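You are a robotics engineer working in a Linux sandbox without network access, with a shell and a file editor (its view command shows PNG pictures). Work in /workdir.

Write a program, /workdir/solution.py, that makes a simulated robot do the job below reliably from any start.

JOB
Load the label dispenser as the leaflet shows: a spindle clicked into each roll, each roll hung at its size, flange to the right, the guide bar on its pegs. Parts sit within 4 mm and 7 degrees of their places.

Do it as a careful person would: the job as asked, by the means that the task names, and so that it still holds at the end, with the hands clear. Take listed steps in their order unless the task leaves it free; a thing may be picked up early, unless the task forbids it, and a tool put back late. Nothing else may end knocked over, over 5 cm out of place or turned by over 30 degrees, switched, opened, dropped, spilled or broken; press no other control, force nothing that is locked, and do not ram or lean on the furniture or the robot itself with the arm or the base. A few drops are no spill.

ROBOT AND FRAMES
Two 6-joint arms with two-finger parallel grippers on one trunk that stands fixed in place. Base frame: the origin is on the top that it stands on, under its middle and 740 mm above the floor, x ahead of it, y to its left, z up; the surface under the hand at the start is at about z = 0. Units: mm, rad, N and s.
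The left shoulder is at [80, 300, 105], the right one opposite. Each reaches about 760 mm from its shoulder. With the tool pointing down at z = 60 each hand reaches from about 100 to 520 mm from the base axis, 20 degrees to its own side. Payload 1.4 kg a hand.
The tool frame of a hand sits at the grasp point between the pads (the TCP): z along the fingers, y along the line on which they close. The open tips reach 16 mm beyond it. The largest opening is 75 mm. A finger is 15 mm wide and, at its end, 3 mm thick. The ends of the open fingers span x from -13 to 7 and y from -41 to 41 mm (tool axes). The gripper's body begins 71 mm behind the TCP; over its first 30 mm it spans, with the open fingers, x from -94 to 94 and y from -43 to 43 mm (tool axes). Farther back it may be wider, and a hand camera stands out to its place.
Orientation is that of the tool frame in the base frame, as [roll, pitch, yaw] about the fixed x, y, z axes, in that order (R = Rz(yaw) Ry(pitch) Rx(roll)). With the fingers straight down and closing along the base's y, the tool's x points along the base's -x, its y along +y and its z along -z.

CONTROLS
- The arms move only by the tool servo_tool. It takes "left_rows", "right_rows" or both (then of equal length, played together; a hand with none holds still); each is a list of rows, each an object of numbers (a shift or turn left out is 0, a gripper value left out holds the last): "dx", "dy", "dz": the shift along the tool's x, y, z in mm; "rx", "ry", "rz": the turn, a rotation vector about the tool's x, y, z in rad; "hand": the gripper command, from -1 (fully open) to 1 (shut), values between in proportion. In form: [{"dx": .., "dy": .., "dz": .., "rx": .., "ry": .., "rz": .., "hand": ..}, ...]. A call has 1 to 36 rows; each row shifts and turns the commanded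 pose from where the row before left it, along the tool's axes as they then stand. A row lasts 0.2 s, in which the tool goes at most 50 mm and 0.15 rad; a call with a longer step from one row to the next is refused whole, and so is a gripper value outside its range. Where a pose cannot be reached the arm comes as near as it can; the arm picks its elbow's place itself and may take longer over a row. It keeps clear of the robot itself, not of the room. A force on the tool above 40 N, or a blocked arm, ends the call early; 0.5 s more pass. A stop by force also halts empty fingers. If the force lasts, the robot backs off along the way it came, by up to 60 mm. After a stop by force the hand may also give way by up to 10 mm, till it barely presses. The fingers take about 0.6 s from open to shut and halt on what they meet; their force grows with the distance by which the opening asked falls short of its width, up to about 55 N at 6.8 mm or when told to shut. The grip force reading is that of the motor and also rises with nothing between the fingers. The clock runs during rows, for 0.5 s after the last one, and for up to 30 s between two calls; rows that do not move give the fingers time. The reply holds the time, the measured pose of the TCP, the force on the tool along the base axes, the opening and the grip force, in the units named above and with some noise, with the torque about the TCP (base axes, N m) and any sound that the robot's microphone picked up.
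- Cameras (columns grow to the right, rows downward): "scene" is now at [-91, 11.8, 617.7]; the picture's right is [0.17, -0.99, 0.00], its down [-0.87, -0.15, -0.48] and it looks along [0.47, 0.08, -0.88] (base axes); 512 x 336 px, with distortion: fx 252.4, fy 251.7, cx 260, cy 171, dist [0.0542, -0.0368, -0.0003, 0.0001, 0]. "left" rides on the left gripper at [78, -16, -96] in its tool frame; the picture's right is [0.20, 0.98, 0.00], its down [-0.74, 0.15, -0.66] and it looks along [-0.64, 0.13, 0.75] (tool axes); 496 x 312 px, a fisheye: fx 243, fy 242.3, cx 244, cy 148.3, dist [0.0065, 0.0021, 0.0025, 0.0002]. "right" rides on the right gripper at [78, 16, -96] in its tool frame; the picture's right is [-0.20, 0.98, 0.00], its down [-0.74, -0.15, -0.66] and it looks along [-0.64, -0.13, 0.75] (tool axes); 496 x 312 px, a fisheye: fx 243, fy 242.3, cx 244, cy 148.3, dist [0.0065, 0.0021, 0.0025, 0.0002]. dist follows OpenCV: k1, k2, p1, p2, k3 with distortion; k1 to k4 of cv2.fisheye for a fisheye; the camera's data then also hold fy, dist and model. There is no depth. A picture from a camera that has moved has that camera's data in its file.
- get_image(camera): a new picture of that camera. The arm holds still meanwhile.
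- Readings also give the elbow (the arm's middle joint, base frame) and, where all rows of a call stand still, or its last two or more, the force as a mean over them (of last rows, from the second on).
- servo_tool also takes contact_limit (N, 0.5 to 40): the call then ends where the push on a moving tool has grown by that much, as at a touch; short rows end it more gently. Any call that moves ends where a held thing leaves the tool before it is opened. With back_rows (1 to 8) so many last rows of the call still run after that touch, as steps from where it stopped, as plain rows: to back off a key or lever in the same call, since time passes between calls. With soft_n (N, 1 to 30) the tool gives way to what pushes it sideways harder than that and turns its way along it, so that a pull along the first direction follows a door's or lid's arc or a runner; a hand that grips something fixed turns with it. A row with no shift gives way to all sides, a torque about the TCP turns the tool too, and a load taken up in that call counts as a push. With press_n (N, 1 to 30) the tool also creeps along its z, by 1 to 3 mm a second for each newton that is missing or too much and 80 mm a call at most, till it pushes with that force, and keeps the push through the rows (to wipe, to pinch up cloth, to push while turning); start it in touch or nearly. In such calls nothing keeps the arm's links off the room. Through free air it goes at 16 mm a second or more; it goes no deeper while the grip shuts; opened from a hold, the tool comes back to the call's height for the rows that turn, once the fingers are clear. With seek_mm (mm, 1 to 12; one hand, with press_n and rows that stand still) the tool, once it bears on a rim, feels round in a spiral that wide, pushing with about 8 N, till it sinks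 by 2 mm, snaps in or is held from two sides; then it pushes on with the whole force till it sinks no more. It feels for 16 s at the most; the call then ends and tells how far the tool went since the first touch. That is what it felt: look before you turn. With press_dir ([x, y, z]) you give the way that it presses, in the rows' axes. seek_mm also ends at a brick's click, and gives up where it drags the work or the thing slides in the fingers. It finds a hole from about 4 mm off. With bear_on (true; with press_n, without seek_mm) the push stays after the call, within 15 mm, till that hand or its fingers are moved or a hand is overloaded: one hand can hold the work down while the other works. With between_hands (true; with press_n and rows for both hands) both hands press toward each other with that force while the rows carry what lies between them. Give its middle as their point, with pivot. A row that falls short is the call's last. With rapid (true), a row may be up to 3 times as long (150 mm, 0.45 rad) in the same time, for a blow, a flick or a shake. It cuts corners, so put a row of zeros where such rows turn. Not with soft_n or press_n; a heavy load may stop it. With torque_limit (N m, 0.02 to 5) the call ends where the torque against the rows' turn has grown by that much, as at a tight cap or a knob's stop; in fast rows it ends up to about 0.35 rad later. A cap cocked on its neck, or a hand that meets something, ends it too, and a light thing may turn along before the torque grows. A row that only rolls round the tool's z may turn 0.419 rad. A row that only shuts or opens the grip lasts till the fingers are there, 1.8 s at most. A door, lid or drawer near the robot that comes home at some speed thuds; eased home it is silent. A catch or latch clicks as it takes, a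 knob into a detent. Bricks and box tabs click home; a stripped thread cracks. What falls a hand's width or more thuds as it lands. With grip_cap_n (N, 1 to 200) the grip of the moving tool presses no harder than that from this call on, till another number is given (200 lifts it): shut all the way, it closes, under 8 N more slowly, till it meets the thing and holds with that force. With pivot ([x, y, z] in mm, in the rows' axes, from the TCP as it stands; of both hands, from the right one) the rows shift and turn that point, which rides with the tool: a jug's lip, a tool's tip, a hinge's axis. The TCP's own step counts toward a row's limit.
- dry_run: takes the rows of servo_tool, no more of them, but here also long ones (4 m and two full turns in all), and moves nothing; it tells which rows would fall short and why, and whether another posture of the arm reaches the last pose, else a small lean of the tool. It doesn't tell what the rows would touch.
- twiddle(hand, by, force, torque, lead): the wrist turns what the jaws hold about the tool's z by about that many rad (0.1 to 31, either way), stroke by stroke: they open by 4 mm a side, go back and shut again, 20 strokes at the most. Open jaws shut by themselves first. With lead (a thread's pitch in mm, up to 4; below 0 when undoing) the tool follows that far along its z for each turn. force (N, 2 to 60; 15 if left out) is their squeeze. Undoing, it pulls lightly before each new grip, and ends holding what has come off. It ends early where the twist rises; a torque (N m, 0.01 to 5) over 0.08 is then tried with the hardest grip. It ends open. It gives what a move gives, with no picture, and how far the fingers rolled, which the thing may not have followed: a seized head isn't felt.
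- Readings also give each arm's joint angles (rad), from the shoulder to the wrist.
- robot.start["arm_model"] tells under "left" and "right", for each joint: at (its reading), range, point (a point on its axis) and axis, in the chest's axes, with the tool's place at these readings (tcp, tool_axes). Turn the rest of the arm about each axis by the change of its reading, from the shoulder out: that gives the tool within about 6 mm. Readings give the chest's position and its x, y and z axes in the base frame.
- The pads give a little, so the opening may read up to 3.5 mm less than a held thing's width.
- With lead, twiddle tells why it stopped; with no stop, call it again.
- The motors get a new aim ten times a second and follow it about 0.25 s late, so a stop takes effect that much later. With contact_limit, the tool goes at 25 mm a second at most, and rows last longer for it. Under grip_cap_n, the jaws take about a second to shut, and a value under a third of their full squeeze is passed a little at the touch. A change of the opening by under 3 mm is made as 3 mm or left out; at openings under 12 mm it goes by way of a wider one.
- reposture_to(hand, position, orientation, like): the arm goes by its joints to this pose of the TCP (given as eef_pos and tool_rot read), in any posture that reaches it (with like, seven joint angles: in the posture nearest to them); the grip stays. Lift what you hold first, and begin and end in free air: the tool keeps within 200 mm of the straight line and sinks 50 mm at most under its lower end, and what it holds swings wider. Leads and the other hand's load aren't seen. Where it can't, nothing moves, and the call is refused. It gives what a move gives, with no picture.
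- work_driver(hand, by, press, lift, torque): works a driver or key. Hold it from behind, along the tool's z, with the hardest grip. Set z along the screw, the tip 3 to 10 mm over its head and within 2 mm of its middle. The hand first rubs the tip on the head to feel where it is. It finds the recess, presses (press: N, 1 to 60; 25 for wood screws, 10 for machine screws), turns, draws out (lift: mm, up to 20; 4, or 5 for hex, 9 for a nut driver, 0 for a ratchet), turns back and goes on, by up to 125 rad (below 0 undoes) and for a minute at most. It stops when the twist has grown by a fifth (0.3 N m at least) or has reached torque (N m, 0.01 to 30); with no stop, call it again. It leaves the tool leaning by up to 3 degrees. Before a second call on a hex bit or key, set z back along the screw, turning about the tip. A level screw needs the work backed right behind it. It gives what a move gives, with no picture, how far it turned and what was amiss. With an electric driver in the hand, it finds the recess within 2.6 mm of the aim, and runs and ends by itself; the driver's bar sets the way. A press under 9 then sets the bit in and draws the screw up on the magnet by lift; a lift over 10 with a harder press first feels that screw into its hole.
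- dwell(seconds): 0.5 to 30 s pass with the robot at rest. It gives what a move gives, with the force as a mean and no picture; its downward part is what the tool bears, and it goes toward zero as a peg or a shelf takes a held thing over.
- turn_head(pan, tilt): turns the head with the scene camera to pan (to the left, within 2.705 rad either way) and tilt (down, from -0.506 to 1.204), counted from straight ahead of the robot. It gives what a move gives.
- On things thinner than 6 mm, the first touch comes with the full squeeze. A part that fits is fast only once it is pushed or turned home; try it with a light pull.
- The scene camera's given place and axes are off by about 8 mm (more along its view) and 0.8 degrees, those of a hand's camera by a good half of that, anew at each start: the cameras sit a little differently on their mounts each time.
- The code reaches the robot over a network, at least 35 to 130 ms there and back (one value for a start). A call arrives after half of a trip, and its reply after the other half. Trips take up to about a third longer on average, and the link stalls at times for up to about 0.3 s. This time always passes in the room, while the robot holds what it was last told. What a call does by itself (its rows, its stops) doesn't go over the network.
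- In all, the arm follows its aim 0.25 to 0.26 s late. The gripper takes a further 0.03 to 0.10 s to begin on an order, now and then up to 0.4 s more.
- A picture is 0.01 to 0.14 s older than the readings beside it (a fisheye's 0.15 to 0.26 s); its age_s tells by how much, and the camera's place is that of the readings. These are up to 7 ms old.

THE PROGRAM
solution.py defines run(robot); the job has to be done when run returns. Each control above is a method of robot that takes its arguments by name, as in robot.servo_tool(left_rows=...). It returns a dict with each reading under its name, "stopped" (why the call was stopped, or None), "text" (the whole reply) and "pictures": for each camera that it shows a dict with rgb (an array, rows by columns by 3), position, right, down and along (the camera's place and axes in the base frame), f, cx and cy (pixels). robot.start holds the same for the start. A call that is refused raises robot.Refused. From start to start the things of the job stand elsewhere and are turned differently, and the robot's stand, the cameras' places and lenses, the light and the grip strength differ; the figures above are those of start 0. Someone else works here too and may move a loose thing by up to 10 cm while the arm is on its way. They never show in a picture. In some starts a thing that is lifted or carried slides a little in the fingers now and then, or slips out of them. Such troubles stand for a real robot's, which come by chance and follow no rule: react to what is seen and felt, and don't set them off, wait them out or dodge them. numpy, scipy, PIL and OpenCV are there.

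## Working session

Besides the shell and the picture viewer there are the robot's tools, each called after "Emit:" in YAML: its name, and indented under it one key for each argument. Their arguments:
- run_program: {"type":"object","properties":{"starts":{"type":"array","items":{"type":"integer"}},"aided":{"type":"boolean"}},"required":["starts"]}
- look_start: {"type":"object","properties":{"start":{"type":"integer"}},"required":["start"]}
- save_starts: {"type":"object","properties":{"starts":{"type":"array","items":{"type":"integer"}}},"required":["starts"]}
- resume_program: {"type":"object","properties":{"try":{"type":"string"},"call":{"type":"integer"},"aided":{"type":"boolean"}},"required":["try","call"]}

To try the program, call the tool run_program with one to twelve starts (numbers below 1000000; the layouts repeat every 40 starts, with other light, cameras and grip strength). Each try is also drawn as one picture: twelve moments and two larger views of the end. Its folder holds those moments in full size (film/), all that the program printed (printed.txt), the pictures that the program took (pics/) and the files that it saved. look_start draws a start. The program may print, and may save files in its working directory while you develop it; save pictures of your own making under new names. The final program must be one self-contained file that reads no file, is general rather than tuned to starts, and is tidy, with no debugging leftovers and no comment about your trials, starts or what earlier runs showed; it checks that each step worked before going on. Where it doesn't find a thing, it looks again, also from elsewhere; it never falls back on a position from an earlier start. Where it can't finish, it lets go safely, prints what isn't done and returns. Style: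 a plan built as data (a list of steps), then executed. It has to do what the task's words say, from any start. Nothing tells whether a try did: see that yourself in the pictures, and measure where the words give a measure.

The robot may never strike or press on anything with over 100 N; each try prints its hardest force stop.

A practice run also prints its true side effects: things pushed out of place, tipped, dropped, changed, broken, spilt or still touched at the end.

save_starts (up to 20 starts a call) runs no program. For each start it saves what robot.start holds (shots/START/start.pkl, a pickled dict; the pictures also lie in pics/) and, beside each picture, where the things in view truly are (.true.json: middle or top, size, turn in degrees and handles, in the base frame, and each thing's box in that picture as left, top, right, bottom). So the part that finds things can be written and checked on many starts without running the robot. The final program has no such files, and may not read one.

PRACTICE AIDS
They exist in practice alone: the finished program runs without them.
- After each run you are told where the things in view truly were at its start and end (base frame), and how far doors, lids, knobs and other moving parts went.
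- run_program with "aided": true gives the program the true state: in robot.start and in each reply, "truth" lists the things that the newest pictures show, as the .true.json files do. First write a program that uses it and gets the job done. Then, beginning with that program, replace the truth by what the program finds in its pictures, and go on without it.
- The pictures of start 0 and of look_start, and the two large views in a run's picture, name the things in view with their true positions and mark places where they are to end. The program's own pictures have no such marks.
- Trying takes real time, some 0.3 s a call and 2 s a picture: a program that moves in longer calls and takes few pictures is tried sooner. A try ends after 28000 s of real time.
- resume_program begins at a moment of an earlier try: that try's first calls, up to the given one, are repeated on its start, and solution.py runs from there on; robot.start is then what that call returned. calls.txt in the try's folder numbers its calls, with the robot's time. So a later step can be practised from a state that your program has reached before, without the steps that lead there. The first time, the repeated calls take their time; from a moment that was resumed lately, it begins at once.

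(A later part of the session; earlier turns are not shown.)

```bash
cd /workdir; cat src/g_cell.py src/h_calib.py
```

```text
# ---------------------------------------------------------------- the work cell: what is where

TURNS = Rotation.random(6000, random_state=0).as_matrix()
SIGHTS = np.random.default_rng(0).uniform((-0.6, -0.5, 0.8), (0.6, -0.15, 1.2), (len(TURNS), 3))
HEAD = (0.0, 1.05)
BASE_SHAPES = (DISPENSER, LOADING_BLOCK, SPINDLE_BLOCK)
INVENTORY = [("dispenser", DISPENSER), ("loading block", LOADING_BLOCK), ("spindle block", SPINDLE_BLOCK),
             ("guide bar", BAR), *((f"{colour} roll", shape) for colour, shape in ROLLS.items()),
             *[("spindle", SPINDLE), ("cone holder", CONE), ("cone dish", DISH)] * 3]
SEARCH_PLACES = [(x, s * y) for s in (1, -1) for x, y in ((400, 100), (180, 100), (250, 300), (450, 330), (300, 500), (60, 480))]
CLUTTER = [box((190, 700), (-700, 700), (0, 55)), box((60, 190), (-190, 190), (0, 55))]    # whatever may lie about


def poses_with(points, at):
    """Tool poses in all orientations, each of which brings its point of the tool's frame to a place."""
    poses = np.tile(np.eye(4), (len(TURNS), 1, 1))
    poses[:, :3, :3], poses[:, :3, 3] = TURNS, at - (TURNS @ points[..., None])[..., 0]
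    return poses


def rests_at(cell, thing, T, across, along, degrees):
    """Whether the thing lies at T within so many mm across and along its z, and so many degrees."""
    if thing.T is None or cell.holder(thing):
        return False
    off = apply(inv(T), thing.T[:3, 3])
    return norm(off[:2]) < across and abs(off[2]) < along and angle_between(thing.T[:3, 2], T[:3, 2]) < degrees * DEG


class Cell:
    """The two arms, the cameras and all that is known to stand around them."""

    def __init__(self, robot):
        self.robot = robot
        self.arms = {side: Arm(robot, side) for side in BASES}
        self.things, self.fences = [Thing(*entry) for entry in INVENTORY], []
        self.head_error, self.subjects = np.eye(4), ()       # subjects: the things being worked on
        self.calibrated = self.checked = False
        self.woods = {camera: wood_tones(picture) for camera, picture in robot.start["pictures"].items()}

    def __getitem__(self, name):
        return next(thing for thing in self.things if thing.name == name)

    def other(self, arm):
        return next(a for a in self.arms.values() if a is not arm)

    def holder(self, thing):
        return next((arm for arm in self.arms.values() if arm.load is thing), None)

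    def lying(self, *but):
        """The things at rest whose place is known."""
        return [thing for thing in self.things if thing.T is not None and thing not in but and not self.holder(thing)]

    def solids(self, *but):
        return [solid for thing in self.lying(*but) for solid in thing.solids()]

    def room(self, *but, extra=()):
        return Room([DESK, POST, *STAND, *self.fences, *self.solids(*but), *extra])

    def go(self, arm, q, margin=15.0):
        """Takes the arm to a posture, round whatever is in the way."""
        other = self.other(arm)
        extra = other.solids() + solids_of([(limb, other.T @ at) for limb, at in other.burden()])
        room = self.room(extra=extra + CLUTTER)
        way = route(arm, q, room, margin) or route(arm, q, room, margin / 2)
        if not way:
            raise Trouble(f"the {arm.side} arm has no free way")
        arm.move(way)

    def park(self, arm):
        if np.abs(arm.q - HOME).max() > 0.1:
            self.go(arm, HOME)

    def rest(self):
        reply = self.robot.dwell(seconds=0.6)
        for arm in self.arms.values():
            arm.read(reply)

    def snap(self, camera):
        self.rest()
        picture = self.robot.get_image(camera=camera)["pictures"][camera]
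        self.woods[camera] = np.vstack([self.woods[camera], wood_tones(picture)])
        return Shot(camera, picture, {side: (arm.q, arm.width) for side, arm in self.arms.items()})

    def eye(self, shot):
        if shot.camera == "scene":
            return camera_pose(shot.picture) @ self.head_error
        arm = self.arms[shot.camera]
        return arm.frames(shot.arms[arm.side][0])[4] @ arm.mount

    def view(self, shot):
        """The picture, as far as the robot itself and the fences leave it free."""
        view = View(shot.picture, self.eye(shot), np.median(self.woods[shot.camera], axis=0))
        for side, arm in self.arms.items():
            solids = arm.solids(*shot.arms[side])
            view = view.behind(solids[-len(ARM):], 8).behind(solids[:-len(ARM)], 1 if side == shot.camera else 2)
        return view.behind(STAND, 8).behind(self.fences, 4)

    def look(self, camera):
        return self.view(self.snap(camera))

    def viewpoints(self, arm, target, distance):
        """Postures from which the hand's camera sees the target over the fingers, and how good each view is."""
        rays = unit(SIGHTS * (1, 1, 0) + EZ) @ arm.mount[:3, :3].T
        postures = arm.solve(poses_with(arm.mount[:3, 3] + distance * SIGHTS[:, 2:] * rays, target))
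        slopes = -(TURNS[:, 2] * rays).sum(1)
        good = (arm.leeway(postures) > 0.08) & (slopes > 0.55)
        return postures[good], (slopes - 0.3 * SIGHTS[:, 0] ** 2)[good]

    def peer(self, arm, target, distance, unlike=()):
        """Brings the hand's camera over the target, to another place than the postures in unlike."""
        postures, slopes = self.viewpoints(arm, target, distance)
        cost = np.linalg.norm((postures - arm.q) * EFFORT, axis=1) - 6 * slopes
        for q in unlike:
            cost += 4 * (np.linalg.norm(postures - q, axis=1) < 0.9)
        other = self.other(arm).solids()
        room = self.room(extra=other + CLUTTER)
        for q in postures[np.argsort(cost)]:
            eye = (arm.frames(q)[4] @ arm.mount)[:3, 3]
            if (arm.clearance(q, room, OPEN, arm.burden(), 16, 15) > 15
                    and all(s.entry(eye, (target - eye)[None], 10)[0] > 1 for s in arm.solids(q)[-len(ARM):] + other)):
                return self.go(arm, q)
        raise Trouble(f"the {arm.side} camera cannot be brought over the place")

    def unhidden(self, view, *things):
        """The view of these things, as far as the others leave it free."""
        held = [(limb, arm.T @ at) for arm in self.arms.values() if arm.load not in things for limb, at in arm.burden()]
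        return view.behind(self.solids(*things), -1).behind(solids_of(held), 2)

    def supports(self, *things):
        """What these things may rest on, and cannot lie in."""
        flat = KINDS[things[0].shape].allowed is FLAT
        return Room([POST, *STAND, *self.fences,
                     *self.solids(*things, *(t for t in self.things if flat and t.shape not in BASE_SHAPES))])

    def carries(self, base, T):
        """Whether what is at T stands over the base."""
        if base.shape not in BASE_SHAPES or base.T is None or T[2, 3] < 15:
            return False
        place, corners = apply(inv(base.T), T[:3, 3])[:2], base.shape.corners[:, :2]
        return ((corners.min(0) < place) & (place < corners.max(0))).all()

    def settle(self, thing, T):
        """Notes a new pose; what rests on the thing goes along."""
        T = aligned(thing.shape, T, thing.T)
        for rider in [rider for rider in self.lying() if self.carries(thing, rider.T)]:
            rider.T, rider.near = T @ inv(thing.T) @ rider.T, rider.near and apart(T, thing.T) < 9
        level = KINDS[thing.shape].allowed is LOOSE and T[2, 2] > np.cos(5 * DEG)
        thing.T = frame(T[:3, 3], EZ, T[:3, 1]) if level else T

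    def tally(self):
        """A spindle that stands in a roll counts as a part of it; each bare roll has one other spindle somewhere."""
        spindles = [thing for thing in self.things if thing.shape is SPINDLE]
        for roll, spindle in itertools.product(self.lying(), spindles):
            if roll.shape in ROLLS.values() and rests_at(self, spindle, roll.T @ shift(0, 0, SEATED), 7, 7, 15):
                roll.shape, spindle.T = TOPPED[roll.shape.colour], None
        wanted = sum(thing.shape in ROLLS.values() for thing in self.things)
        spindles.sort(key=lambda spindle: (not self.holder(spindle), spindle.T is None, not spindle.near))
        self.things = [thing for thing in self.things if thing not in spindles[wanted:]]
        self.things += [Thing("spindle", SPINDLE) for _ in range(wanted - len(spindles))]

    def is_double(self, thing, shape, T):
        """Whether what shows at T is known as another thing."""
        return any(apart(other.T, T) < 20 and other.shape.colours & shape.colours for other in self.lying(thing))

    def find(self, view, things):
        """Gives each thing the best sighting of its kind; where two claim one place, the surer gets it."""
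        view, others, claims = self.unhidden(view, *things), self.supports(*things), []
        for shape in dict.fromkeys(shape for thing in things for shape in thing.guises()):
            kind, letdowns = KINDS[shape], [T for thing in things if shape in thing.guises() for T in thing.letdowns]
            sightings = [find_at(view, shape, place, 0.55 * kind.size, others) for place in spots(view, kind.colour, kind.size, 20)]
            sightings += [pin_down(view, shape, T, kind.allowed, known=True) for T in letdowns if shape in LOADED.values()]
            for score, T, _ in sightings:
                if shape.colour == "white" and self.carries(self["dispenser"], T):      # whose walls look much alike
                    score -= 0.15 if shape in LOADED.values() else 0.4
                if score > kind.least:
                    merit = score + 0.15 * (shape in TOPPED.values()) - 0.1 * sum(apart(T, old) < 50 for old in letdowns)
                    claims.append((merit, shape, T))
        found = []
        for _, shape, T in sorted(claims, key=lambda claim: -claim[0]):
            thing = next((thing for thing in things if thing not in found and shape in thing.guises()), None)
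            if thing and all(apart(T, other.T) > 27 for other in found) and not self.is_double(thing, shape, T):
                thing.shape, thing.T = shape, T
                found.append(thing)

    def search(self, view, things):
        """Looks for these things all over the view, save against the robot and the fences, whose colours mislead."""
        plain = copy.copy(view)
        plain.depth = view.depth * (view.depth > 5e3)
        flat = [[thing] for thing in things if thing.shape in (*BASE_SHAPES, BAR)]
        small = [thing for thing in things if [thing] not in flat]
        for thing in things:
            thing.T, thing.near, thing.sought = None, False, False
        for group in flat + [small] * bool(small) + [group for group in flat if small]:
            self.find(plain, group)
        for thing in small:
            if thing.T is not None:
                self.sight(view, thing)
        self.tally()

    def sight(self, view, thing, least=0.0):
        """Measures a resting thing near its known place; tells whether it was made out there."""
        shape, kind, start = thing.shape, KINDS[thing.shape], thing.T
        view, known = self.unhidden(view, thing), thing.near and kind.allowed is LOOSE
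        if kind.allowed is FLAT:
            start = resting(shape, start[:, 3], frame(start[:3, 3], EZ, start[:3, 1])[:3, :3])
        starts = [start, match(view, shape, start, 14)[2]]
        best = max((pin_down(view, shape, T, kind.allowed, known=known) for T in starts), key=lambda s: s.score)
        if best.score < 0.5 or not thing.near:
            rival = find_at(view, shape, start[:3, 3], 30, self.supports(thing))
            best = rival if rival.score > best.score + 0.15 * thing.near else best
        best = steadied(view, shape, best, known)
        if thing.near and kind.allowed is not FLAT:
            kept = pin_down(view, shape, start, spread(1.5, 30 / shape.radius), known=known)
            best = kept if kept.score > best.score - 0.04 else best
        seen = best.score > max(kind.least, least) and not self.is_double(thing, shape, best.T)
        if seen:
            self.settle(thing, best.T)
            thing.near = apart(view.T, best.T) < 330 and best.score > kind.least + 0.1 * (not thing.near)
        trace(*[] if 'cone' in thing.name else ["  sight"], thing.name, best.score, best.T[:3, 3], round(angle_between(best.T[:3, 2], EZ) / DEG), lambda: err(thing, best.T))
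        return seen

    def shown(self, view, thing):
        """Which part of the thing the view would show."""
        points = apply(thing.T, thing.shape.outline(apply(inv(thing.T), view.T[:3, 3]))[:, :3])
        return self.unhidden(view, thing).shows(points).mean()

    def vanished(self, view, thing):
        """Whether the view shows the thing's place without it."""
        return self.shown(view, thing) > 0.5 and match(self.unhidden(view, thing), thing.shape, thing.T, 9)[1] < 0.15

    def watch(self, arm, target):
        """Looks with the hand's camera: measures what the hand holds, the target, and what lies around it."""
        view = self.look(arm.side)
        if arm.load:
            self.measure(view, arm)
        for thing in self.lying():
            if thing is target:
                if not self.sight(view, thing):
                    raise thing.lost("is not where it was")
            elif apart(thing.T, target.T) < (220 if thing.shape in BASE_SHAPES else 130):
                if self.vanished(view, thing) or (not thing.near and self.shown(view, thing) > 0.6):
                    self.sight(view, thing, 0.5)
                elif self.carries(thing, target.T) and self.shown(view, thing) > 0.4:
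                    self.sight(view, thing, 0.6)
        return view

    def measure(self, view, holder):
        """How the held thing sits between the holder's fingers; it may have slid, or swung about their pads."""
        shape, start = holder.load.shape, holder.T @ holder.grip.T
        view, pad = self.unhidden(view, holder.load), holder.T @ shift(*PAD)

        def fitted(T):
            return pin_down(view, shape, T, spread((4, 1.5, 4), (1, 3 if shape is BAR else 8, 1), pad, T[:3, 3]), False, True)

        swung = sorted((match(view, shape, pad @ turn(a * DEG * EY) @ inv(pad) @ start, 10, False)
                        for a in range(-96, 97, 12)), key=lambda guess: -guess[0])
        best = max(map(fitted, (start, match(view, shape, start, 8, False)[2])), key=lambda s: s.score)
        for rival in (fitted(T) for _, _, T in swung[:4] if best.score < 0.75):
            best = rival if rival.score > best.score + 0.08 else best
        T = inv(holder.T) @ aligned(shape, best.T, start)
        trace("  in hand", best.score, gap(T, holder.grip.T) * [1, 1, 1, 57, 57, 57], lambda: err(holder.load, best.T))
        if best.score < 0.48:
            raise Trouble(f"the {holder.load.name} is not made out in the {holder.side} hand")
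        holder.grip = Grip(T, holder.grip.width)

    def survey(self):
        """Checks all resting things from the head, and searches for those that are gone."""
        for arm in self.arms.values():
            self.park(arm)
        view = self.look("scene")
        for base in self.lying():
            if base.shape in BASE_SHAPES:
                old, near = base.T, base.near
                self.search(view, [base])
                new, base.T, base.near = base.T, old, near
                if new is not None and differs(aligned(base.shape, new, old), old, 9, 4):
                    self.settle(base, new)
                    base.near = False
        gone = [thing for thing in self.things if not self.holder(thing) and (
            thing.T is None or not (thing.shape in BASE_SHAPES or self.still_there(view, thing)))]
        if any(len(thing.guises()) > 1 for thing in gone):
            gone += [thing for thing in self.lying(*gone) if thing.shape is SPINDLE and not thing.near]
        self.search(view, gone)

    def still_there(self, view, thing):
        old, near = thing.T, thing.near
        if thing.sought or self.carries(self["dispenser"], old):
            return not thing.sought
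        if self.shown(view, thing) < 0.5:
            return near or not thing.failures
        seen = self.sight(view, thing)
        if seen and near and apart(old, thing.T) < 9:
            thing.T, thing.near = old, True
        return seen

    def hunt(self, thing):
        """Looks for the thing from the head, then with the hands all over the desk."""
        self.survey()
        for x, y in SEARCH_PLACES:
            arm = self.arms["left" if y > 0 else "right"]
            if thing.T is None:
                self.park(self.other(arm))
                with suppress(Trouble):
                    self.peer(arm, np.array([x, y, 0]), 330)
                    self.search(self.look(arm.side), [thing])
        if thing.T is None:
            raise Trouble(f"the {thing.name} is not to be found")

    def inspect(self, thing, riders=()):
        """Has the nearer hand look at the thing, and at those that ride on it, from close by."""
        free = [arm for arm in self.arms.values() if not arm.load] or list(self.arms.values())
        arm = min(free, key=lambda a: norm(thing.T[:3, 3] - BASES[a.side]))
        self.park(self.other(arm))
        self.peer(arm, thing.T[:3, 3], 260 if thing.shape in (*BASE_SHAPES, BAR) else 200, thing.viewed[-2:])
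        thing.viewed.append(arm.q)
        view = self.watch(arm, thing)
        for rider in riders:
            rider.near = rider.T is not None and self.sight(view, rider)

    def confirm(self, *things):
        """Takes a close look at the first of these things that needs one; tells whether there was such a one."""
        for thing in things:
            if not thing.near and not self.holder(thing):
                if thing.T is None:
                    self.hunt(thing)
                self.inspect(thing)
                return True
        return False


Shot = namedtuple("Shot", "camera picture arms")


# ---------------------------------------------------------------- learning how arms and cameras err

CALIBRATION_VIEWS = 7
ARM_ERRORS = np.r_[[2 * DEG] * 6, [4] * 3, [0.5 * DEG] * 3, [2.5] * 3, [0.7 * DEG] * 2]     # joints, camera, base
HEAD_ERRORS, PLACE_ERRORS = np.r_[6, 6, 10, [0.8 * DEG] * 3], np.array([50, 50, 0.2])


def catch(view, T, reach):
    """The dispenser's fit where it may be up to reach (mm) and some degrees from T."""
    starts = [nudge(T, np.r_[0, 0, 0, 0, 0, yaw * DEG]) for yaw in ((0, -3, 3, -6, 6, -9, 9) if reach > 20 else (0,))]
    return max((fit(view, DISPENSER, match(view, DISPENSER, start, reach, False)[2], spread(12, 5),
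                    (5, 4, 3, 2, 1.4, 1, 0.8, 0.7)) for start in starts), key=lambda f: f.support)


class Calibration:
    """Errors of joints, bases and camera mounts under which all pictures agree on where the dispenser stood."""

    def __init__(self, cell):
        self.cell, self.records, self.places, self.x = cell, [], [], np.zeros(2 * len(ARM_ERRORS) + 6)
        self.nominal = [(arm, arm.mount, arm.first) for arm in cell.arms.values()]

    def new_place(self):
        T = self.cell["dispenser"].T
        self.places.append(resting(DISPENSER, T[:, 3], frame(T[:3, 3], EZ, T[:3, 1])[:3, :3]))
        self.x = np.r_[self.x, 0, 0, 0]

    def adopt(self, x):
        """Puts these errors into effect, and gives the dispenser's places."""
        *parts, head, shifts = np.split(x, np.cumsum([len(ARM_ERRORS)] * 2 + [6]))
        for (arm, mount, first), part in zip(self.nominal, parts):
            arm.offsets, camera, base = np.split(part * ARM_ERRORS, (6, 12))
            arm.mount, arm.footing = nudge(mount, camera), turn((*base[3:], 0))
            arm.footing[:3, 3] = links(arm.side, first)[4][:3, 3] - arm.frames(first)[4][:3, 3] + base[:3]
        self.cell.head_error = nudge(np.eye(4), head * HEAD_ERRORS)
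        return [nudge(T, np.r_[dx, dy, 0, 0, 0, yaw])
                for T, (dx, dy, yaw) in zip(self.places, shifts.reshape(-1, 3) * PLACE_ERRORS)]

    def misses(self, x):
        places = self.adopt(x)
        misses = [weight @ gap(self.cell.eye(shot) @ seen, places[k]) for shot, k, seen, weight in self.records]
        return np.concatenate([x] + [miss / (1 + miss @ miss / 60) ** 0.25 for miss in misses])

    def solve(self):
        result = least_squares(self.misses, self.x, max_nfev=15)
        self.x = result.x
        self.cell["dispenser"].T = self.adopt(self.x)[-1]
        return result.cost

    def add(self, shot, reach):
        """Takes the picture in if it shows the dispenser, in keeping with the others."""
        view = self.cell.view(shot)
        found = catch(view, self.cell["dispenser"].T, reach)
        trace(shot.camera, found.support, found.seen, gap(found.T, self.cell["dispenser"].T) * [1, 1, 1, 57, 57, 57])
        if found.support < 0.52 or found.seen < 0.45:
            return False
        doubt = np.linalg.inv(found.information) + spread(0.3, 0.1)
        before = self.misses(self.x) @ self.misses(self.x) / 2
        self.records.append((shot, len(self.places) - 1, inv(view.T) @ found.T,
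                             np.linalg.cholesky(np.linalg.inv(doubt)).T))
        if self.solve() < before + 40:
            return True
        self.records.pop()
        self.solve()
        return False

    def tour(self, arm):
        """Has the hand look at the dispenser from postures far apart; tells whether enough pictures were good."""
        cell, good, used = self.cell, 0, []
        room = cell.room(extra=CLUTTER)
        postures, worth = cell.viewpoints(arm, apply(cell["dispenser"].T, (0, -10, 30)), 255)
        merit = worth.copy()
        while good < CALIBRATION_VIEWS and len(used) < good + 5 and merit.max() > 0:
            k, margin = int(np.argmax(merit)), 45 if good < 2 else 25
            merit[k] = 0
            if arm.clearance(postures[k], room, OPEN, (), margin + 1, margin) > margin:
                way = route(arm, postures[k], room, margin) or route(arm, postures[k], room, 0.65 * margin)
                if way:
                    arm.move(way)
                    good += self.add(cell.snap(arm.side), 60 if good < 4 else 18)
                used.append(postures[k])
                distances = np.linalg.norm((postures[:, None] - used) * (1, 1, 1, 1, 1, 0.6), axis=2).min(1)
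                merit = (merit > 0) * distances * worth
        cell.go(arm, HOME, 25)
        return good >= CALIBRATION_VIEWS

    def overlook(self):
        """Finds the dispenser from the head; tells whether it has been moved."""
        cell, dispenser = self.cell, self.cell["dispenser"]
        shot, old = cell.snap("scene"), dispenser.T
        cell.search(cell.view(shot), [dispenser])
        if dispenser.T is None:
            dispenser.T = old
            raise Trouble("the dispenser is not to be seen")
        moved = not self.places or differs(old, dispenser.T, 6, 2)
        if moved:
            self.new_place()
        self.add(shot, 10)
        return moved


def calibrate(cell):
    calibration = Calibration(cell)
    calibration.overlook()
    for arm in cell.arms.values():
        for _ in range(4):
            kept = list(calibration.records)
            complete = calibration.tour(arm)
            toured = calibration.records[len(kept):]
            if not calibration.overlook() and complete:
                break
            calibration.records = [record for record in calibration.records if all(record is not r for r in toured)]
            calibration.solve()
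        else:
            raise Trouble(f"the {arm.side} camera does not make out the dispenser")
    trace(lambda: calibration.x[:34].reshape(2, -1) * ARM_ERRORS * np.where(ARM_ERRORS < 1, 57, 1))
    trace(lambda: np.linalg.norm(calibration.misses(calibration.x)[len(calibration.x):].reshape(-1, 6), axis=1))
```

```bash
cd /workdir; cat src/i_grips.py src/j_skills.py
```

```text
# ---------------------------------------------------------------- ways to hold things and to pass them on

BACK, LIFT = 60.0, 60.0         # from how far a hand closes in; how far it lifts what it takes
PAD, DEEP_PAD = (-0.5, 0, 9), (-3, 0, 2)
SPINS = np.array([turn(a * EZ) for a in around(24)])


def round_grips(shape, holds):
    """Grips from all sides. A hold: the places along the axis, of which the first that leaves the hand off the rest of
    the thing is taken, the width there, the point on the pads, and a cost."""
    room, grips = Room(shape.solids), []
    for (places, width, pad, cost), tilt in itertools.product(holds, range(-180, 180, 15)):
        end_on = shape is SPINDLE and 10 < tilt % 180 < 65      # the hand's camera looks along the axis
        for z in places:
            T = shift(*pad) @ turn((180 - tilt) * DEG * EY) @ shift(0, 0, -z)
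            if room.clearance(hand_limbs("left", inv(T), width + 5), 2, 1.4) > 1.4:
                grips.append(Grip(T, width, cost + 0.15 * (tilt % 90 > 0) + 0.15 * (tilt % 30 > 0) + 0.8 * end_on))
                break
    return grips


@lru_cache(maxsize=None)
def grips_of(shape):
    rim = [((0,), 56, DEEP_PAD, 0), ((0,), 56, PAD, 0.3), ((3,), 56, PAD, 0.7)]
    upper, lower = np.arange(19.8, 23.5, 0.8), -np.arange(17.5, 21, 0.8)
    if shape is BAR:        # at a hole, where the fingers pass the hanging rolls
        return [Grip(shift(1, 0, 16) @ turn((180 + tilt) * DEG * EY) @ shift(x, 0, 4.2 - 6 * abs(np.sin(tilt * DEG))), 14,
                     abs(tilt) / 300 + 0.35 * (x > 0)) for x, tilts in ((108, (22, 30, 40)), (-107, (8, 0, -10, -20, -30))) for tilt in tilts]
    if shape is SPINDLE:
        return round_grips(shape, [(upper, 11.6, PAD, 0), (lower, 11.6, PAD, 0.2), ((-1, -2, -3, -4), 22.6, PAD, 0),
                                   ((9.8,), 40, PAD, 1)])
    if shape in TOPPED.values():        # to press on the spindle
        return [grip for grip in round_grips(shape, [(upper + SEATED + 1, 11.6, PAD, 0)]) if grip.T[2, 2] < -0.96]
    if shape in ROLLS.values():
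        return round_grips(shape, rim + [((6,), 56, PAD, 1.3), ((-3,), 56, PAD, 0.7)])
    return round_grips(shape, rim + [(upper + SEATED, 11.6, PAD, 0), (lower - SEATED, 11.6, PAD, 0.2)])


def spins_of(shape, step=1):
    return SPINS[::12 if shape is BAR else step]


Stance = namedtuple("Stance", "cost arm grip T")


def stance(arm, shape, T, grip, opening, room):
    """The best tool pose for taking up, or letting go of, a thing at T with this grip; None if there is none.

    A grip yet to be taken needs some room to spare, as it never turns out quite as planned."""
    least_leeway, least_free = (-0.005, 0.0) if grip is arm.grip else (0.02, 1.2)
    poses = T @ spins_of(shape) @ inv(grip.T)
    paths = [poses, poses @ shift(0, 0, -25), poses @ shift(0, 0, -BACK), shift(0, 0, 25) @ poses, shift(0, 0, LIFT) @ poses]
    postures = arm.solve(np.array(paths))
    leeways = arm.leeway(postures).min(0)
    costs = grip.cost + 3 * (1 + poses[:, 2, 2]) + 4 * poses[:, 2, 1] ** 2 + 0.04 / np.maximum(leeways, 0.018)
    best = None
    for k in sorted(np.flatnonzero(leeways > least_leeway), key=lambda k: costs[k]):
        if best and costs[k] + 0.5 > best.cost:
            break
        free = 8.0
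        for step, width in enumerate([opening] * 3 + [grip.width] * 3):
            if free > least_free:
                free = arm.clearance(postures[step % 5, k], room, width, (), free, least_free)
        cost = costs[k] + 4 / max(free, 1.1)
        if free > least_free and (not best or cost < best.cost):
            best = Stance(cost, arm, grip, poses[k])
    return best


def best_of(stances):
    return min(filter(None, stances), key=lambda s: s.cost, default=None)


def ways_to_take(cell, thing):
    """Stances, the best first; after troubles with the thing, others get their chance."""
    room, chance = cell.room(thing), np.random.default_rng(thing.failures)
    takes = filter(None, (stance(arm, thing.shape, thing.T, grip, grip.opening, room)
                          for grip in grips_of(thing.shape) for arm in cell.arms.values() if not arm.load))
    takes = [take._replace(cost=take.cost + chance.uniform(0, thing.failures / 2)) for take in takes]
    return sorted(takes, key=lambda take: take.cost)


@lru_cache(maxsize=None)
def handshakes(side, shape, held, taken):
    """Poses of the taker's tool in the giver's frame in which the two hands stay apart, each with its gap."""
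    if shape is not BAR and (held.T[2, :3] @ taken.T[2, :3] > 0.9 or abs(held.T[2, 2] + taken.T[2, 2]) > 1.75):
        return []
    taker = next(s for s in BASES if s != side)
    giver = Room(solids_of(hand_limbs(side, np.eye(4), held.width) + hand_limbs(side, np.eye(4), held.release)[-6:]))
    found = []
    for between in held.T @ spins_of(shape, 2) @ inv(taken.T):
        free = 12.0 if between[2, 2] < 0.35 or shape is BAR else 0
        for T, width in ((between, taken.width), (between, taken.opening), (between @ shift(0, 0, -30), taken.opening),
                         (shift(0, 0, 20) @ between, taken.width), (shift(0, 0, 45) @ between, taken.width)):
            if free > 3:
                free = giver.clearance(hand_limbs(taker, T, width), free, 3)
        if free > 3:
            found.append((free, between))
    return found


MEETING_PLACES = np.array([(300, 0, 170), (250, 0, 230), (350, 0, 200), (300, 70, 190), (300, -70, 190)])
PASS_COST = 3.0
Meeting = namedtuple("Meeting", "cost giver posture taken between")


class Planner:
    """Finds the fewest passes from hand to hand after which a thing can be put where it is to go."""

    def __init__(self, cell, thing, goal):
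        self.cell, self.thing, self.goal, self.room = cell, thing, goal, cell.room(thing)
        self.wide = cell.room(thing, extra=CLUTTER)
        for name in ("ending", "onward", "offers", "meeting"):
            setattr(self, name, lru_cache(maxsize=None)(getattr(self, name)))

    def ending(self, arm, grip):
        """How this grip puts the thing down."""
        shape = self.thing.shape
        flips = np.pi * EX * np.arange(1 + (shape in ROLLS.values()))[:, None]      # a bare roll has no upper side
        return best_of(stance(arm, shape, self.goal.pose() @ turn(flip), grip, grip.release, self.room) for flip in flips)

    def offers(self, arm, grip):
        """Tool poses and postures in which the arm can hold the thing out."""
        poses = np.vstack([poses_with(grip.T[:3, 3], place) for place in MEETING_PLACES])
        poses = poses[arm.leeway(arm.solve(poses)) > 0.12]
        poses = poses[arm.leeway(arm.solve(poses @ shift(0, 0, -BACK))) > 0.05]
        return poses, arm.solve(poses)

    def meeting(self, giver, held, taken):
        taker, options = self.cell.other(giver), []
        for free, between in handshakes(giver.side, self.thing.shape, held, taken):
            poses, postures = self.offers(giver, held)
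            ends, starts = taker.solve(poses @ between), taker.solve(poses @ between @ shift(0, 0, -BACK))
            leeways = np.minimum(np.minimum(taker.leeway(ends), taker.leeway(starts) + 0.05), giver.leeway(postures))
            effort = np.linalg.norm((postures - giver.q) * EFFORT, axis=1) + np.linalg.norm((ends - HOME) * EFFORT, axis=1)
            options += [(PASS_COST / 2 + taken.cost + 8 / free + 0.1 / leeways[k] + 0.2 * effort[k], postures[k], ends[k], starts[k], between)
                        for k in np.flatnonzero(leeways > 0.1)]
        for cost, posture, end, start, between in sorted(options, key=lambda option: option[0])[:25]:
            solids, eye = giver.solids(posture, held.width), (taker.frames(start)[4] @ taker.mount)[:3, 3]
            middle = (giver.frames(posture)[4] @ held.T)[:3, 3]
            if (giver.clearance(posture, self.wide, held.release, (), 16, 15) > 15
                    and all(taker.clearance(q, self.wide, taken.opening, (), 16, 15) > 15 for q in (end, start))
                    and taker.clearance(end, Room(solids[-len(ARM):]), taken.opening, (), 11, 10) > 10
                    and all(s.entry(eye, (middle - eye)[None])[0] > 0.93 for s in solids)):
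                return Meeting(cost, giver, posture, taken, between)

    def onward(self, arm, grip, passes):
        """The cost of getting the thing down from this grip with so many passes, and the first step; or None."""
        if not passes:
            return self.ending(arm, grip) and (self.ending(arm, grip).cost, self.ending(arm, grip))
        takers = [(self.onward(self.cell.other(arm), g, passes - 1), g) for g in grips_of(self.thing.shape)
                  if g.cost < 0.5 and handshakes(arm.side, self.thing.shape, grip, g)]
        best = None
        for rest, taken in sorted((t for t in takers if t[0]), key=lambda t: t[0][0]):
            meeting = not (best and rest[0] + 1 > best[0]) and self.meeting(arm, grip, taken)
            if meeting and (not best or rest[0] + meeting.cost < best[0]):
                best = rest[0] + meeting.cost, meeting
        return best

    def next_step(self):
        """A stance in which to take the thing up or put it down, a meeting in which to pass it on, or None."""
        thing, holder, ways = self.thing, self.cell.holder(self.thing), []
        takes = [] if holder else ways_to_take(self.cell, thing)
        for passes in range(4):
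            if holder:
                ways += filter(None, [self.onward(holder, holder.grip, passes)])
            rests = ((take, self.onward(take.arm, take.grip, passes)) for take in takes)
            ways += itertools.islice(((take.cost + rest[0], take) for take, rest in rests if rest), 4)
            if ways and (passes or min(cost for cost, _ in ways) < 3 + PASS_COST):
                return min(ways, key=lambda way: way[0])[1]


# ---------------------------------------------------------------- taking, passing and putting

CIRCLES = (1.5, 2.5, 3.5, 4.5)      # radii on which a thing is rubbed round when it does not go in


class Goal:
    """A pose on a base. The thing enters it from so far above, and may drop the last few mm into it."""

    def __init__(self, base, local, entry, drop=0.0):
        self.base, self.local, self.entry, self.drop = base, shift(0, 0, drop) @ local, entry - drop, drop

    def pose(self):
        return self.base.T @ self.local


def hover(cell, arm, T):
    """Brings the tool to T, with the other arm out of the way."""
    cell.park(cell.other(arm))
    if differs(arm.T, T, 8, 4):
        cell.go(arm, arm.solve(T))


def back_off(arm):
    arm.glide(arm.T @ shift(0, 0, -BACK), pace=22)


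def grasp(arm, thing, grip, T):
    """From behind T along the fingers to T; shuts them there."""
    arm.glide(T @ shift(0, 0, -26), 1.5, 20)
    arm.glide(T @ shift(0, 0, -10))
    arrived = arm.glide(T, 1.1) < 4
    if arrived:
        arm.send([{"hand": 1}, {}])
    trace("  shut", arm.side, arm.width)
    if not (arrived and arm.holds(grip)):
        arm.open_to(grip.opening)
        back_off(arm)
        raise thing.lost("is not between the fingers") if arrived else Trouble(f"the {arm.side} hand is held back")
    arm.load, arm.grip = thing, copy.copy(grip)


def let_go(arm):
    width, arm.load = arm.grip.release, None
    arm.open_to(width)
    back_off(arm)


def take(cell, thing, take):
    """Grasps a resting thing; tells whether it lay as planned for."""
    arm, planned = take.arm, thing.T
    arm.open_to(take.grip.opening)
    hover(cell, arm, take.T @ shift(0, 0, -BACK))
    cell.watch(arm, thing)
    if differs(thing.T, planned, 5, 9):
        return False
    T = thing.T @ inv(planned) @ take.T
    grasp(arm, thing, take.grip, T)
    return True


def lift(cell, arm):
    arm.glide(shift(0, 0, 20) @ arm.T, pace=8)
    arm.glide(shift(0, 0, LIFT - 20) @ arm.T, pace=20)
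    cell.measure(cell.look(arm.side), arm)


def pass_on(cell, thing, meeting):
    giver, taker = meeting.giver, cell.other(meeting.giver)
    cell.park(taker)
    cell.go(giver, meeting.posture)
    taker.open_to(meeting.taken.opening)
    planned, held = giver.T @ meeting.between, giver.grip.T
    cell.go(taker, taker.solve(planned @ shift(0, 0, -BACK)))
    cell.measure(cell.look(giver.side), giver)
    if differs(giver.grip.T, held, 7, 8):
        return
    view, start = cell.unhidden(cell.look(taker.side), thing), giver.T @ giver.grip.T
    seen = max((pin_down(view, thing.shape, T, spread(3, 1.5), False, True)
                for T in (start, match(view, thing.shape, start, 10, False)[2])), key=lambda s: s.score)
    T = aligned(thing.shape, seen.T, planned @ meeting.taken.T) @ inv(meeting.taken.T)
    trace("  pass", seen.score, gap(seen.T, start) * [1, 1, 1, 57, 57, 57], gap(T, planned) * [1, 1, 1, 57, 57, 57])
    if seen.score < 0.48 or differs(T, planned, 15, 12):
        raise Trouble(f"the {thing.name} is not held out as planned")
    grasp(taker, thing, meeting.taken, T)
    let_go(giver)
    cell.measure(cell.look(taker.side), taker)
    cell.park(giver)


def lower(arm, T):
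    """Down to T in short steps; gives the height that is left where the thing meets something first."""
    left, stalls = arm.T[2, 3] - T[2, 3], 0
    while left > 1.3 and stalls < 2:
        arm.glide(shift(0, 0, max(left - 8, -0.5)) @ T, pace=6)
        before, left = left, arm.T[2, 3] - T[2, 3]
        stalls = stalls + 1 if before - left < 0.25 * min(before, 8) else 0
        trace("   lower", gap(arm.T, T)[:3], arm.force)
    return left


def feel_in(arm, T):
    """Down to T, with a light rub round wherever the thing bears on a rim; gives the height that is left."""
    left = lower(arm, T)
    for radius in CIRCLES:
        if left > 3:
            arm.move([arm.solve(pose(None, radius * heading(a) + (left - 8) * EZ) @ T) for a in around(8)], pace=6)
            trace("   circle", radius, gap(arm.T, T)[:3], arm.force)
            left = lower(arm, T)
    return left


def slot_in(arm, T):
    """Lowers a roll between its walls, then with its plain face close by one of them, so that the flange passes the other."""
    axis, above = (T @ arm.grip.T)[:3, 2], None
    for height, aside in ((33, 1.0), (20, -1.7), (0, 0)):
        if above:
            arm.glide(pose(None, above * EZ + aside * axis) @ T, pace=6)
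        left, above = lower(arm, pose(None, height * EZ + aside * axis) @ T), height
        if left > 3:
            break
    return left + height


def thread(arm, T):
    """Puts the bar's hole between the fingers on its peg, then sweeps the far end over the other peg till it is caught."""
    end = np.sign(inv(arm.grip.T)[0, 3])
    hole = T @ arm.grip.T @ shift(end * PEG[0], 0, -6)

    def tipped(height, rise, swing=0.0):
        return shift(0, 0, height) @ hole @ turn(swing * DEG * EZ) @ turn(end * rise * DEG * EY) @ inv(hole) @ T

    arm.glide(tipped(23, 3), 0.8)
    left = feel_in(arm, tipped(9, 3))
    if left > 3:
        return left + 9
    swings = []
    for swing in (0, 1.6, -1.6, 1.6, -2.4, 2.4, -1.6, 1.6):
        arm.move([arm.solve(tipped(9, 0, swing))], pace=2)
        swings.append((swing, gap(arm.T, T)[5] / DEG))
        trace("   swept", swings[-1], gap(arm.T, T)[:3])
        if len(swings) > 2:
            told, done = np.abs(np.subtract(*swings[-2:]))
            if told - done > 1.5:
                arm.glide(tipped(9, 0))
                return lower(arm, T)
    return 18


def put(cell, thing, goal, ending):
    """Sets the held thing down at its goal, still in the grip; tells whether all stood as planned for."""
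    arm = ending.arm
    hover(cell, arm, shift(0, 0, LIFT) @ ending.T)
    for height in (goal.entry + 3, goal.entry)[goal.entry < 20:]:
        cell.watch(arm, goal.base)
        T = aligned(thing.shape, goal.pose(), arm.T @ arm.grip.T) @ inv(arm.grip.T)
        if differs(T, ending.T, 6, 5):
            return False
        arm.glide(shift(0, 0, height) @ T, 0.7 if height == goal.entry else None)
    left = (thread if thing.shape is BAR else slot_in if thing.shape in LOADED.values() else feel_in)(arm, T)
    if left > 3:
        arm.glide(shift(0, 0, LIFT) @ T)
        raise Trouble(f"the {thing.name} stops {left:.0f} mm above its place")
    thing.T, thing.near = shift(0, 0, -goal.drop) @ goal.pose(), True
    return True


def set_aside(cell, arm):
    """Lays what the hand holds on a free spot of the desk, as low as it goes."""
    thing, grip = arm.load, arm.grip
    hand = np.vstack([apply(T, limb.points) for limb, T in hand_limbs(arm.side, np.eye(4), grip.release)])
    turns = TURNS[TURNS[:, 2, 2] < -0.4]
    heights = np.maximum(2 - (turns[:, 2] @ apply(grip.T, thing.shape.corners).T).min(1), 5 - (turns[:, 2] @ hand.T).min(1))
    lowest = np.argsort(heights + turns[:, 2] @ grip.T[:3, 3])[:40]
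    places = sorted(itertools.product(range(150, 460, 30), range(-450, 460, 30)),
                    key=lambda p: 0.3 * norm(p - arm.T[:2, 3]) + abs(norm(p - BASES[arm.side][:2]) - 300))
    room, others = cell.room(thing), Room([POST, *STAND, *cell.fences, *cell.solids(thing)])
    for margin, k, place in itertools.product((30, 10), lowest, places):
        T = pose(turns[k], (*place, heights[k]))
        postures = arm.solve(np.array([T, shift(0, 0, LIFT) @ T, T @ shift(0, 0, -BACK)]))
        if (arm.leeway(postures).min() > 0.05
                and others.clearance([(limb, T @ at) for limb, at in arm.burden()], margin + 1, margin) > margin
                and all(arm.clearance(q, room, grip.release, (), 4, 3) > 3 for q in postures)):
            hover(cell, arm, shift(0, 0, LIFT) @ T)
            arm.glide(shift(0, 0, 25) @ T)
            lower(arm, T)
            thing.T, thing.near = arm.T @ grip.T, False
            return let_go(arm)
    raise Trouble(f"there is no room to lay the {thing.name} down")


def empty_hands(cell, but=None):
    for arm in cell.arms.values():
        if arm.load not in (None, but):
            set_aside(cell, arm)


def clear_away(cell, thing):
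    """Moves a thing that is in the way, or that lies badly for its goal, to a free spot."""
    empty_hands(cell)
    if not cell.confirm(thing):
        takes = ways_to_take(cell, thing)
        if not takes:
            raise Trouble(f"no grip serves to move the {thing.name}")
        if take(cell, thing, takes[0]):
            lift(cell, takes[0].arm)
            set_aside(cell, takes[0].arm)


def advance(cell, thing, goal):
    """Does the next part of getting the thing to its goal: a look, a grasp, a pass or the setting down."""
    empty_hands(cell, thing)
    cell.subjects = thing, goal.base
    if cell.confirm(goal.base, thing):
        return
    step = Planner(cell, thing, goal).next_step()
    trace(thing.name, lambda: say(cell, thing, step))
    if step is None:
        clear_away(cell, thing)
    elif isinstance(step, Meeting):
        pass_on(cell, thing, step)
    elif not cell.holder(thing):
        if take(cell, thing, step):
            lift(cell, step.arm)
    elif put(cell, thing, goal, step):
        let_go(step.arm)
        cell.tally()
        cell.subjects = (thing if thing in cell.things else goal.base,)
        with suppress(Trouble):
            cell.watch(step.arm, *cell.subjects)
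```

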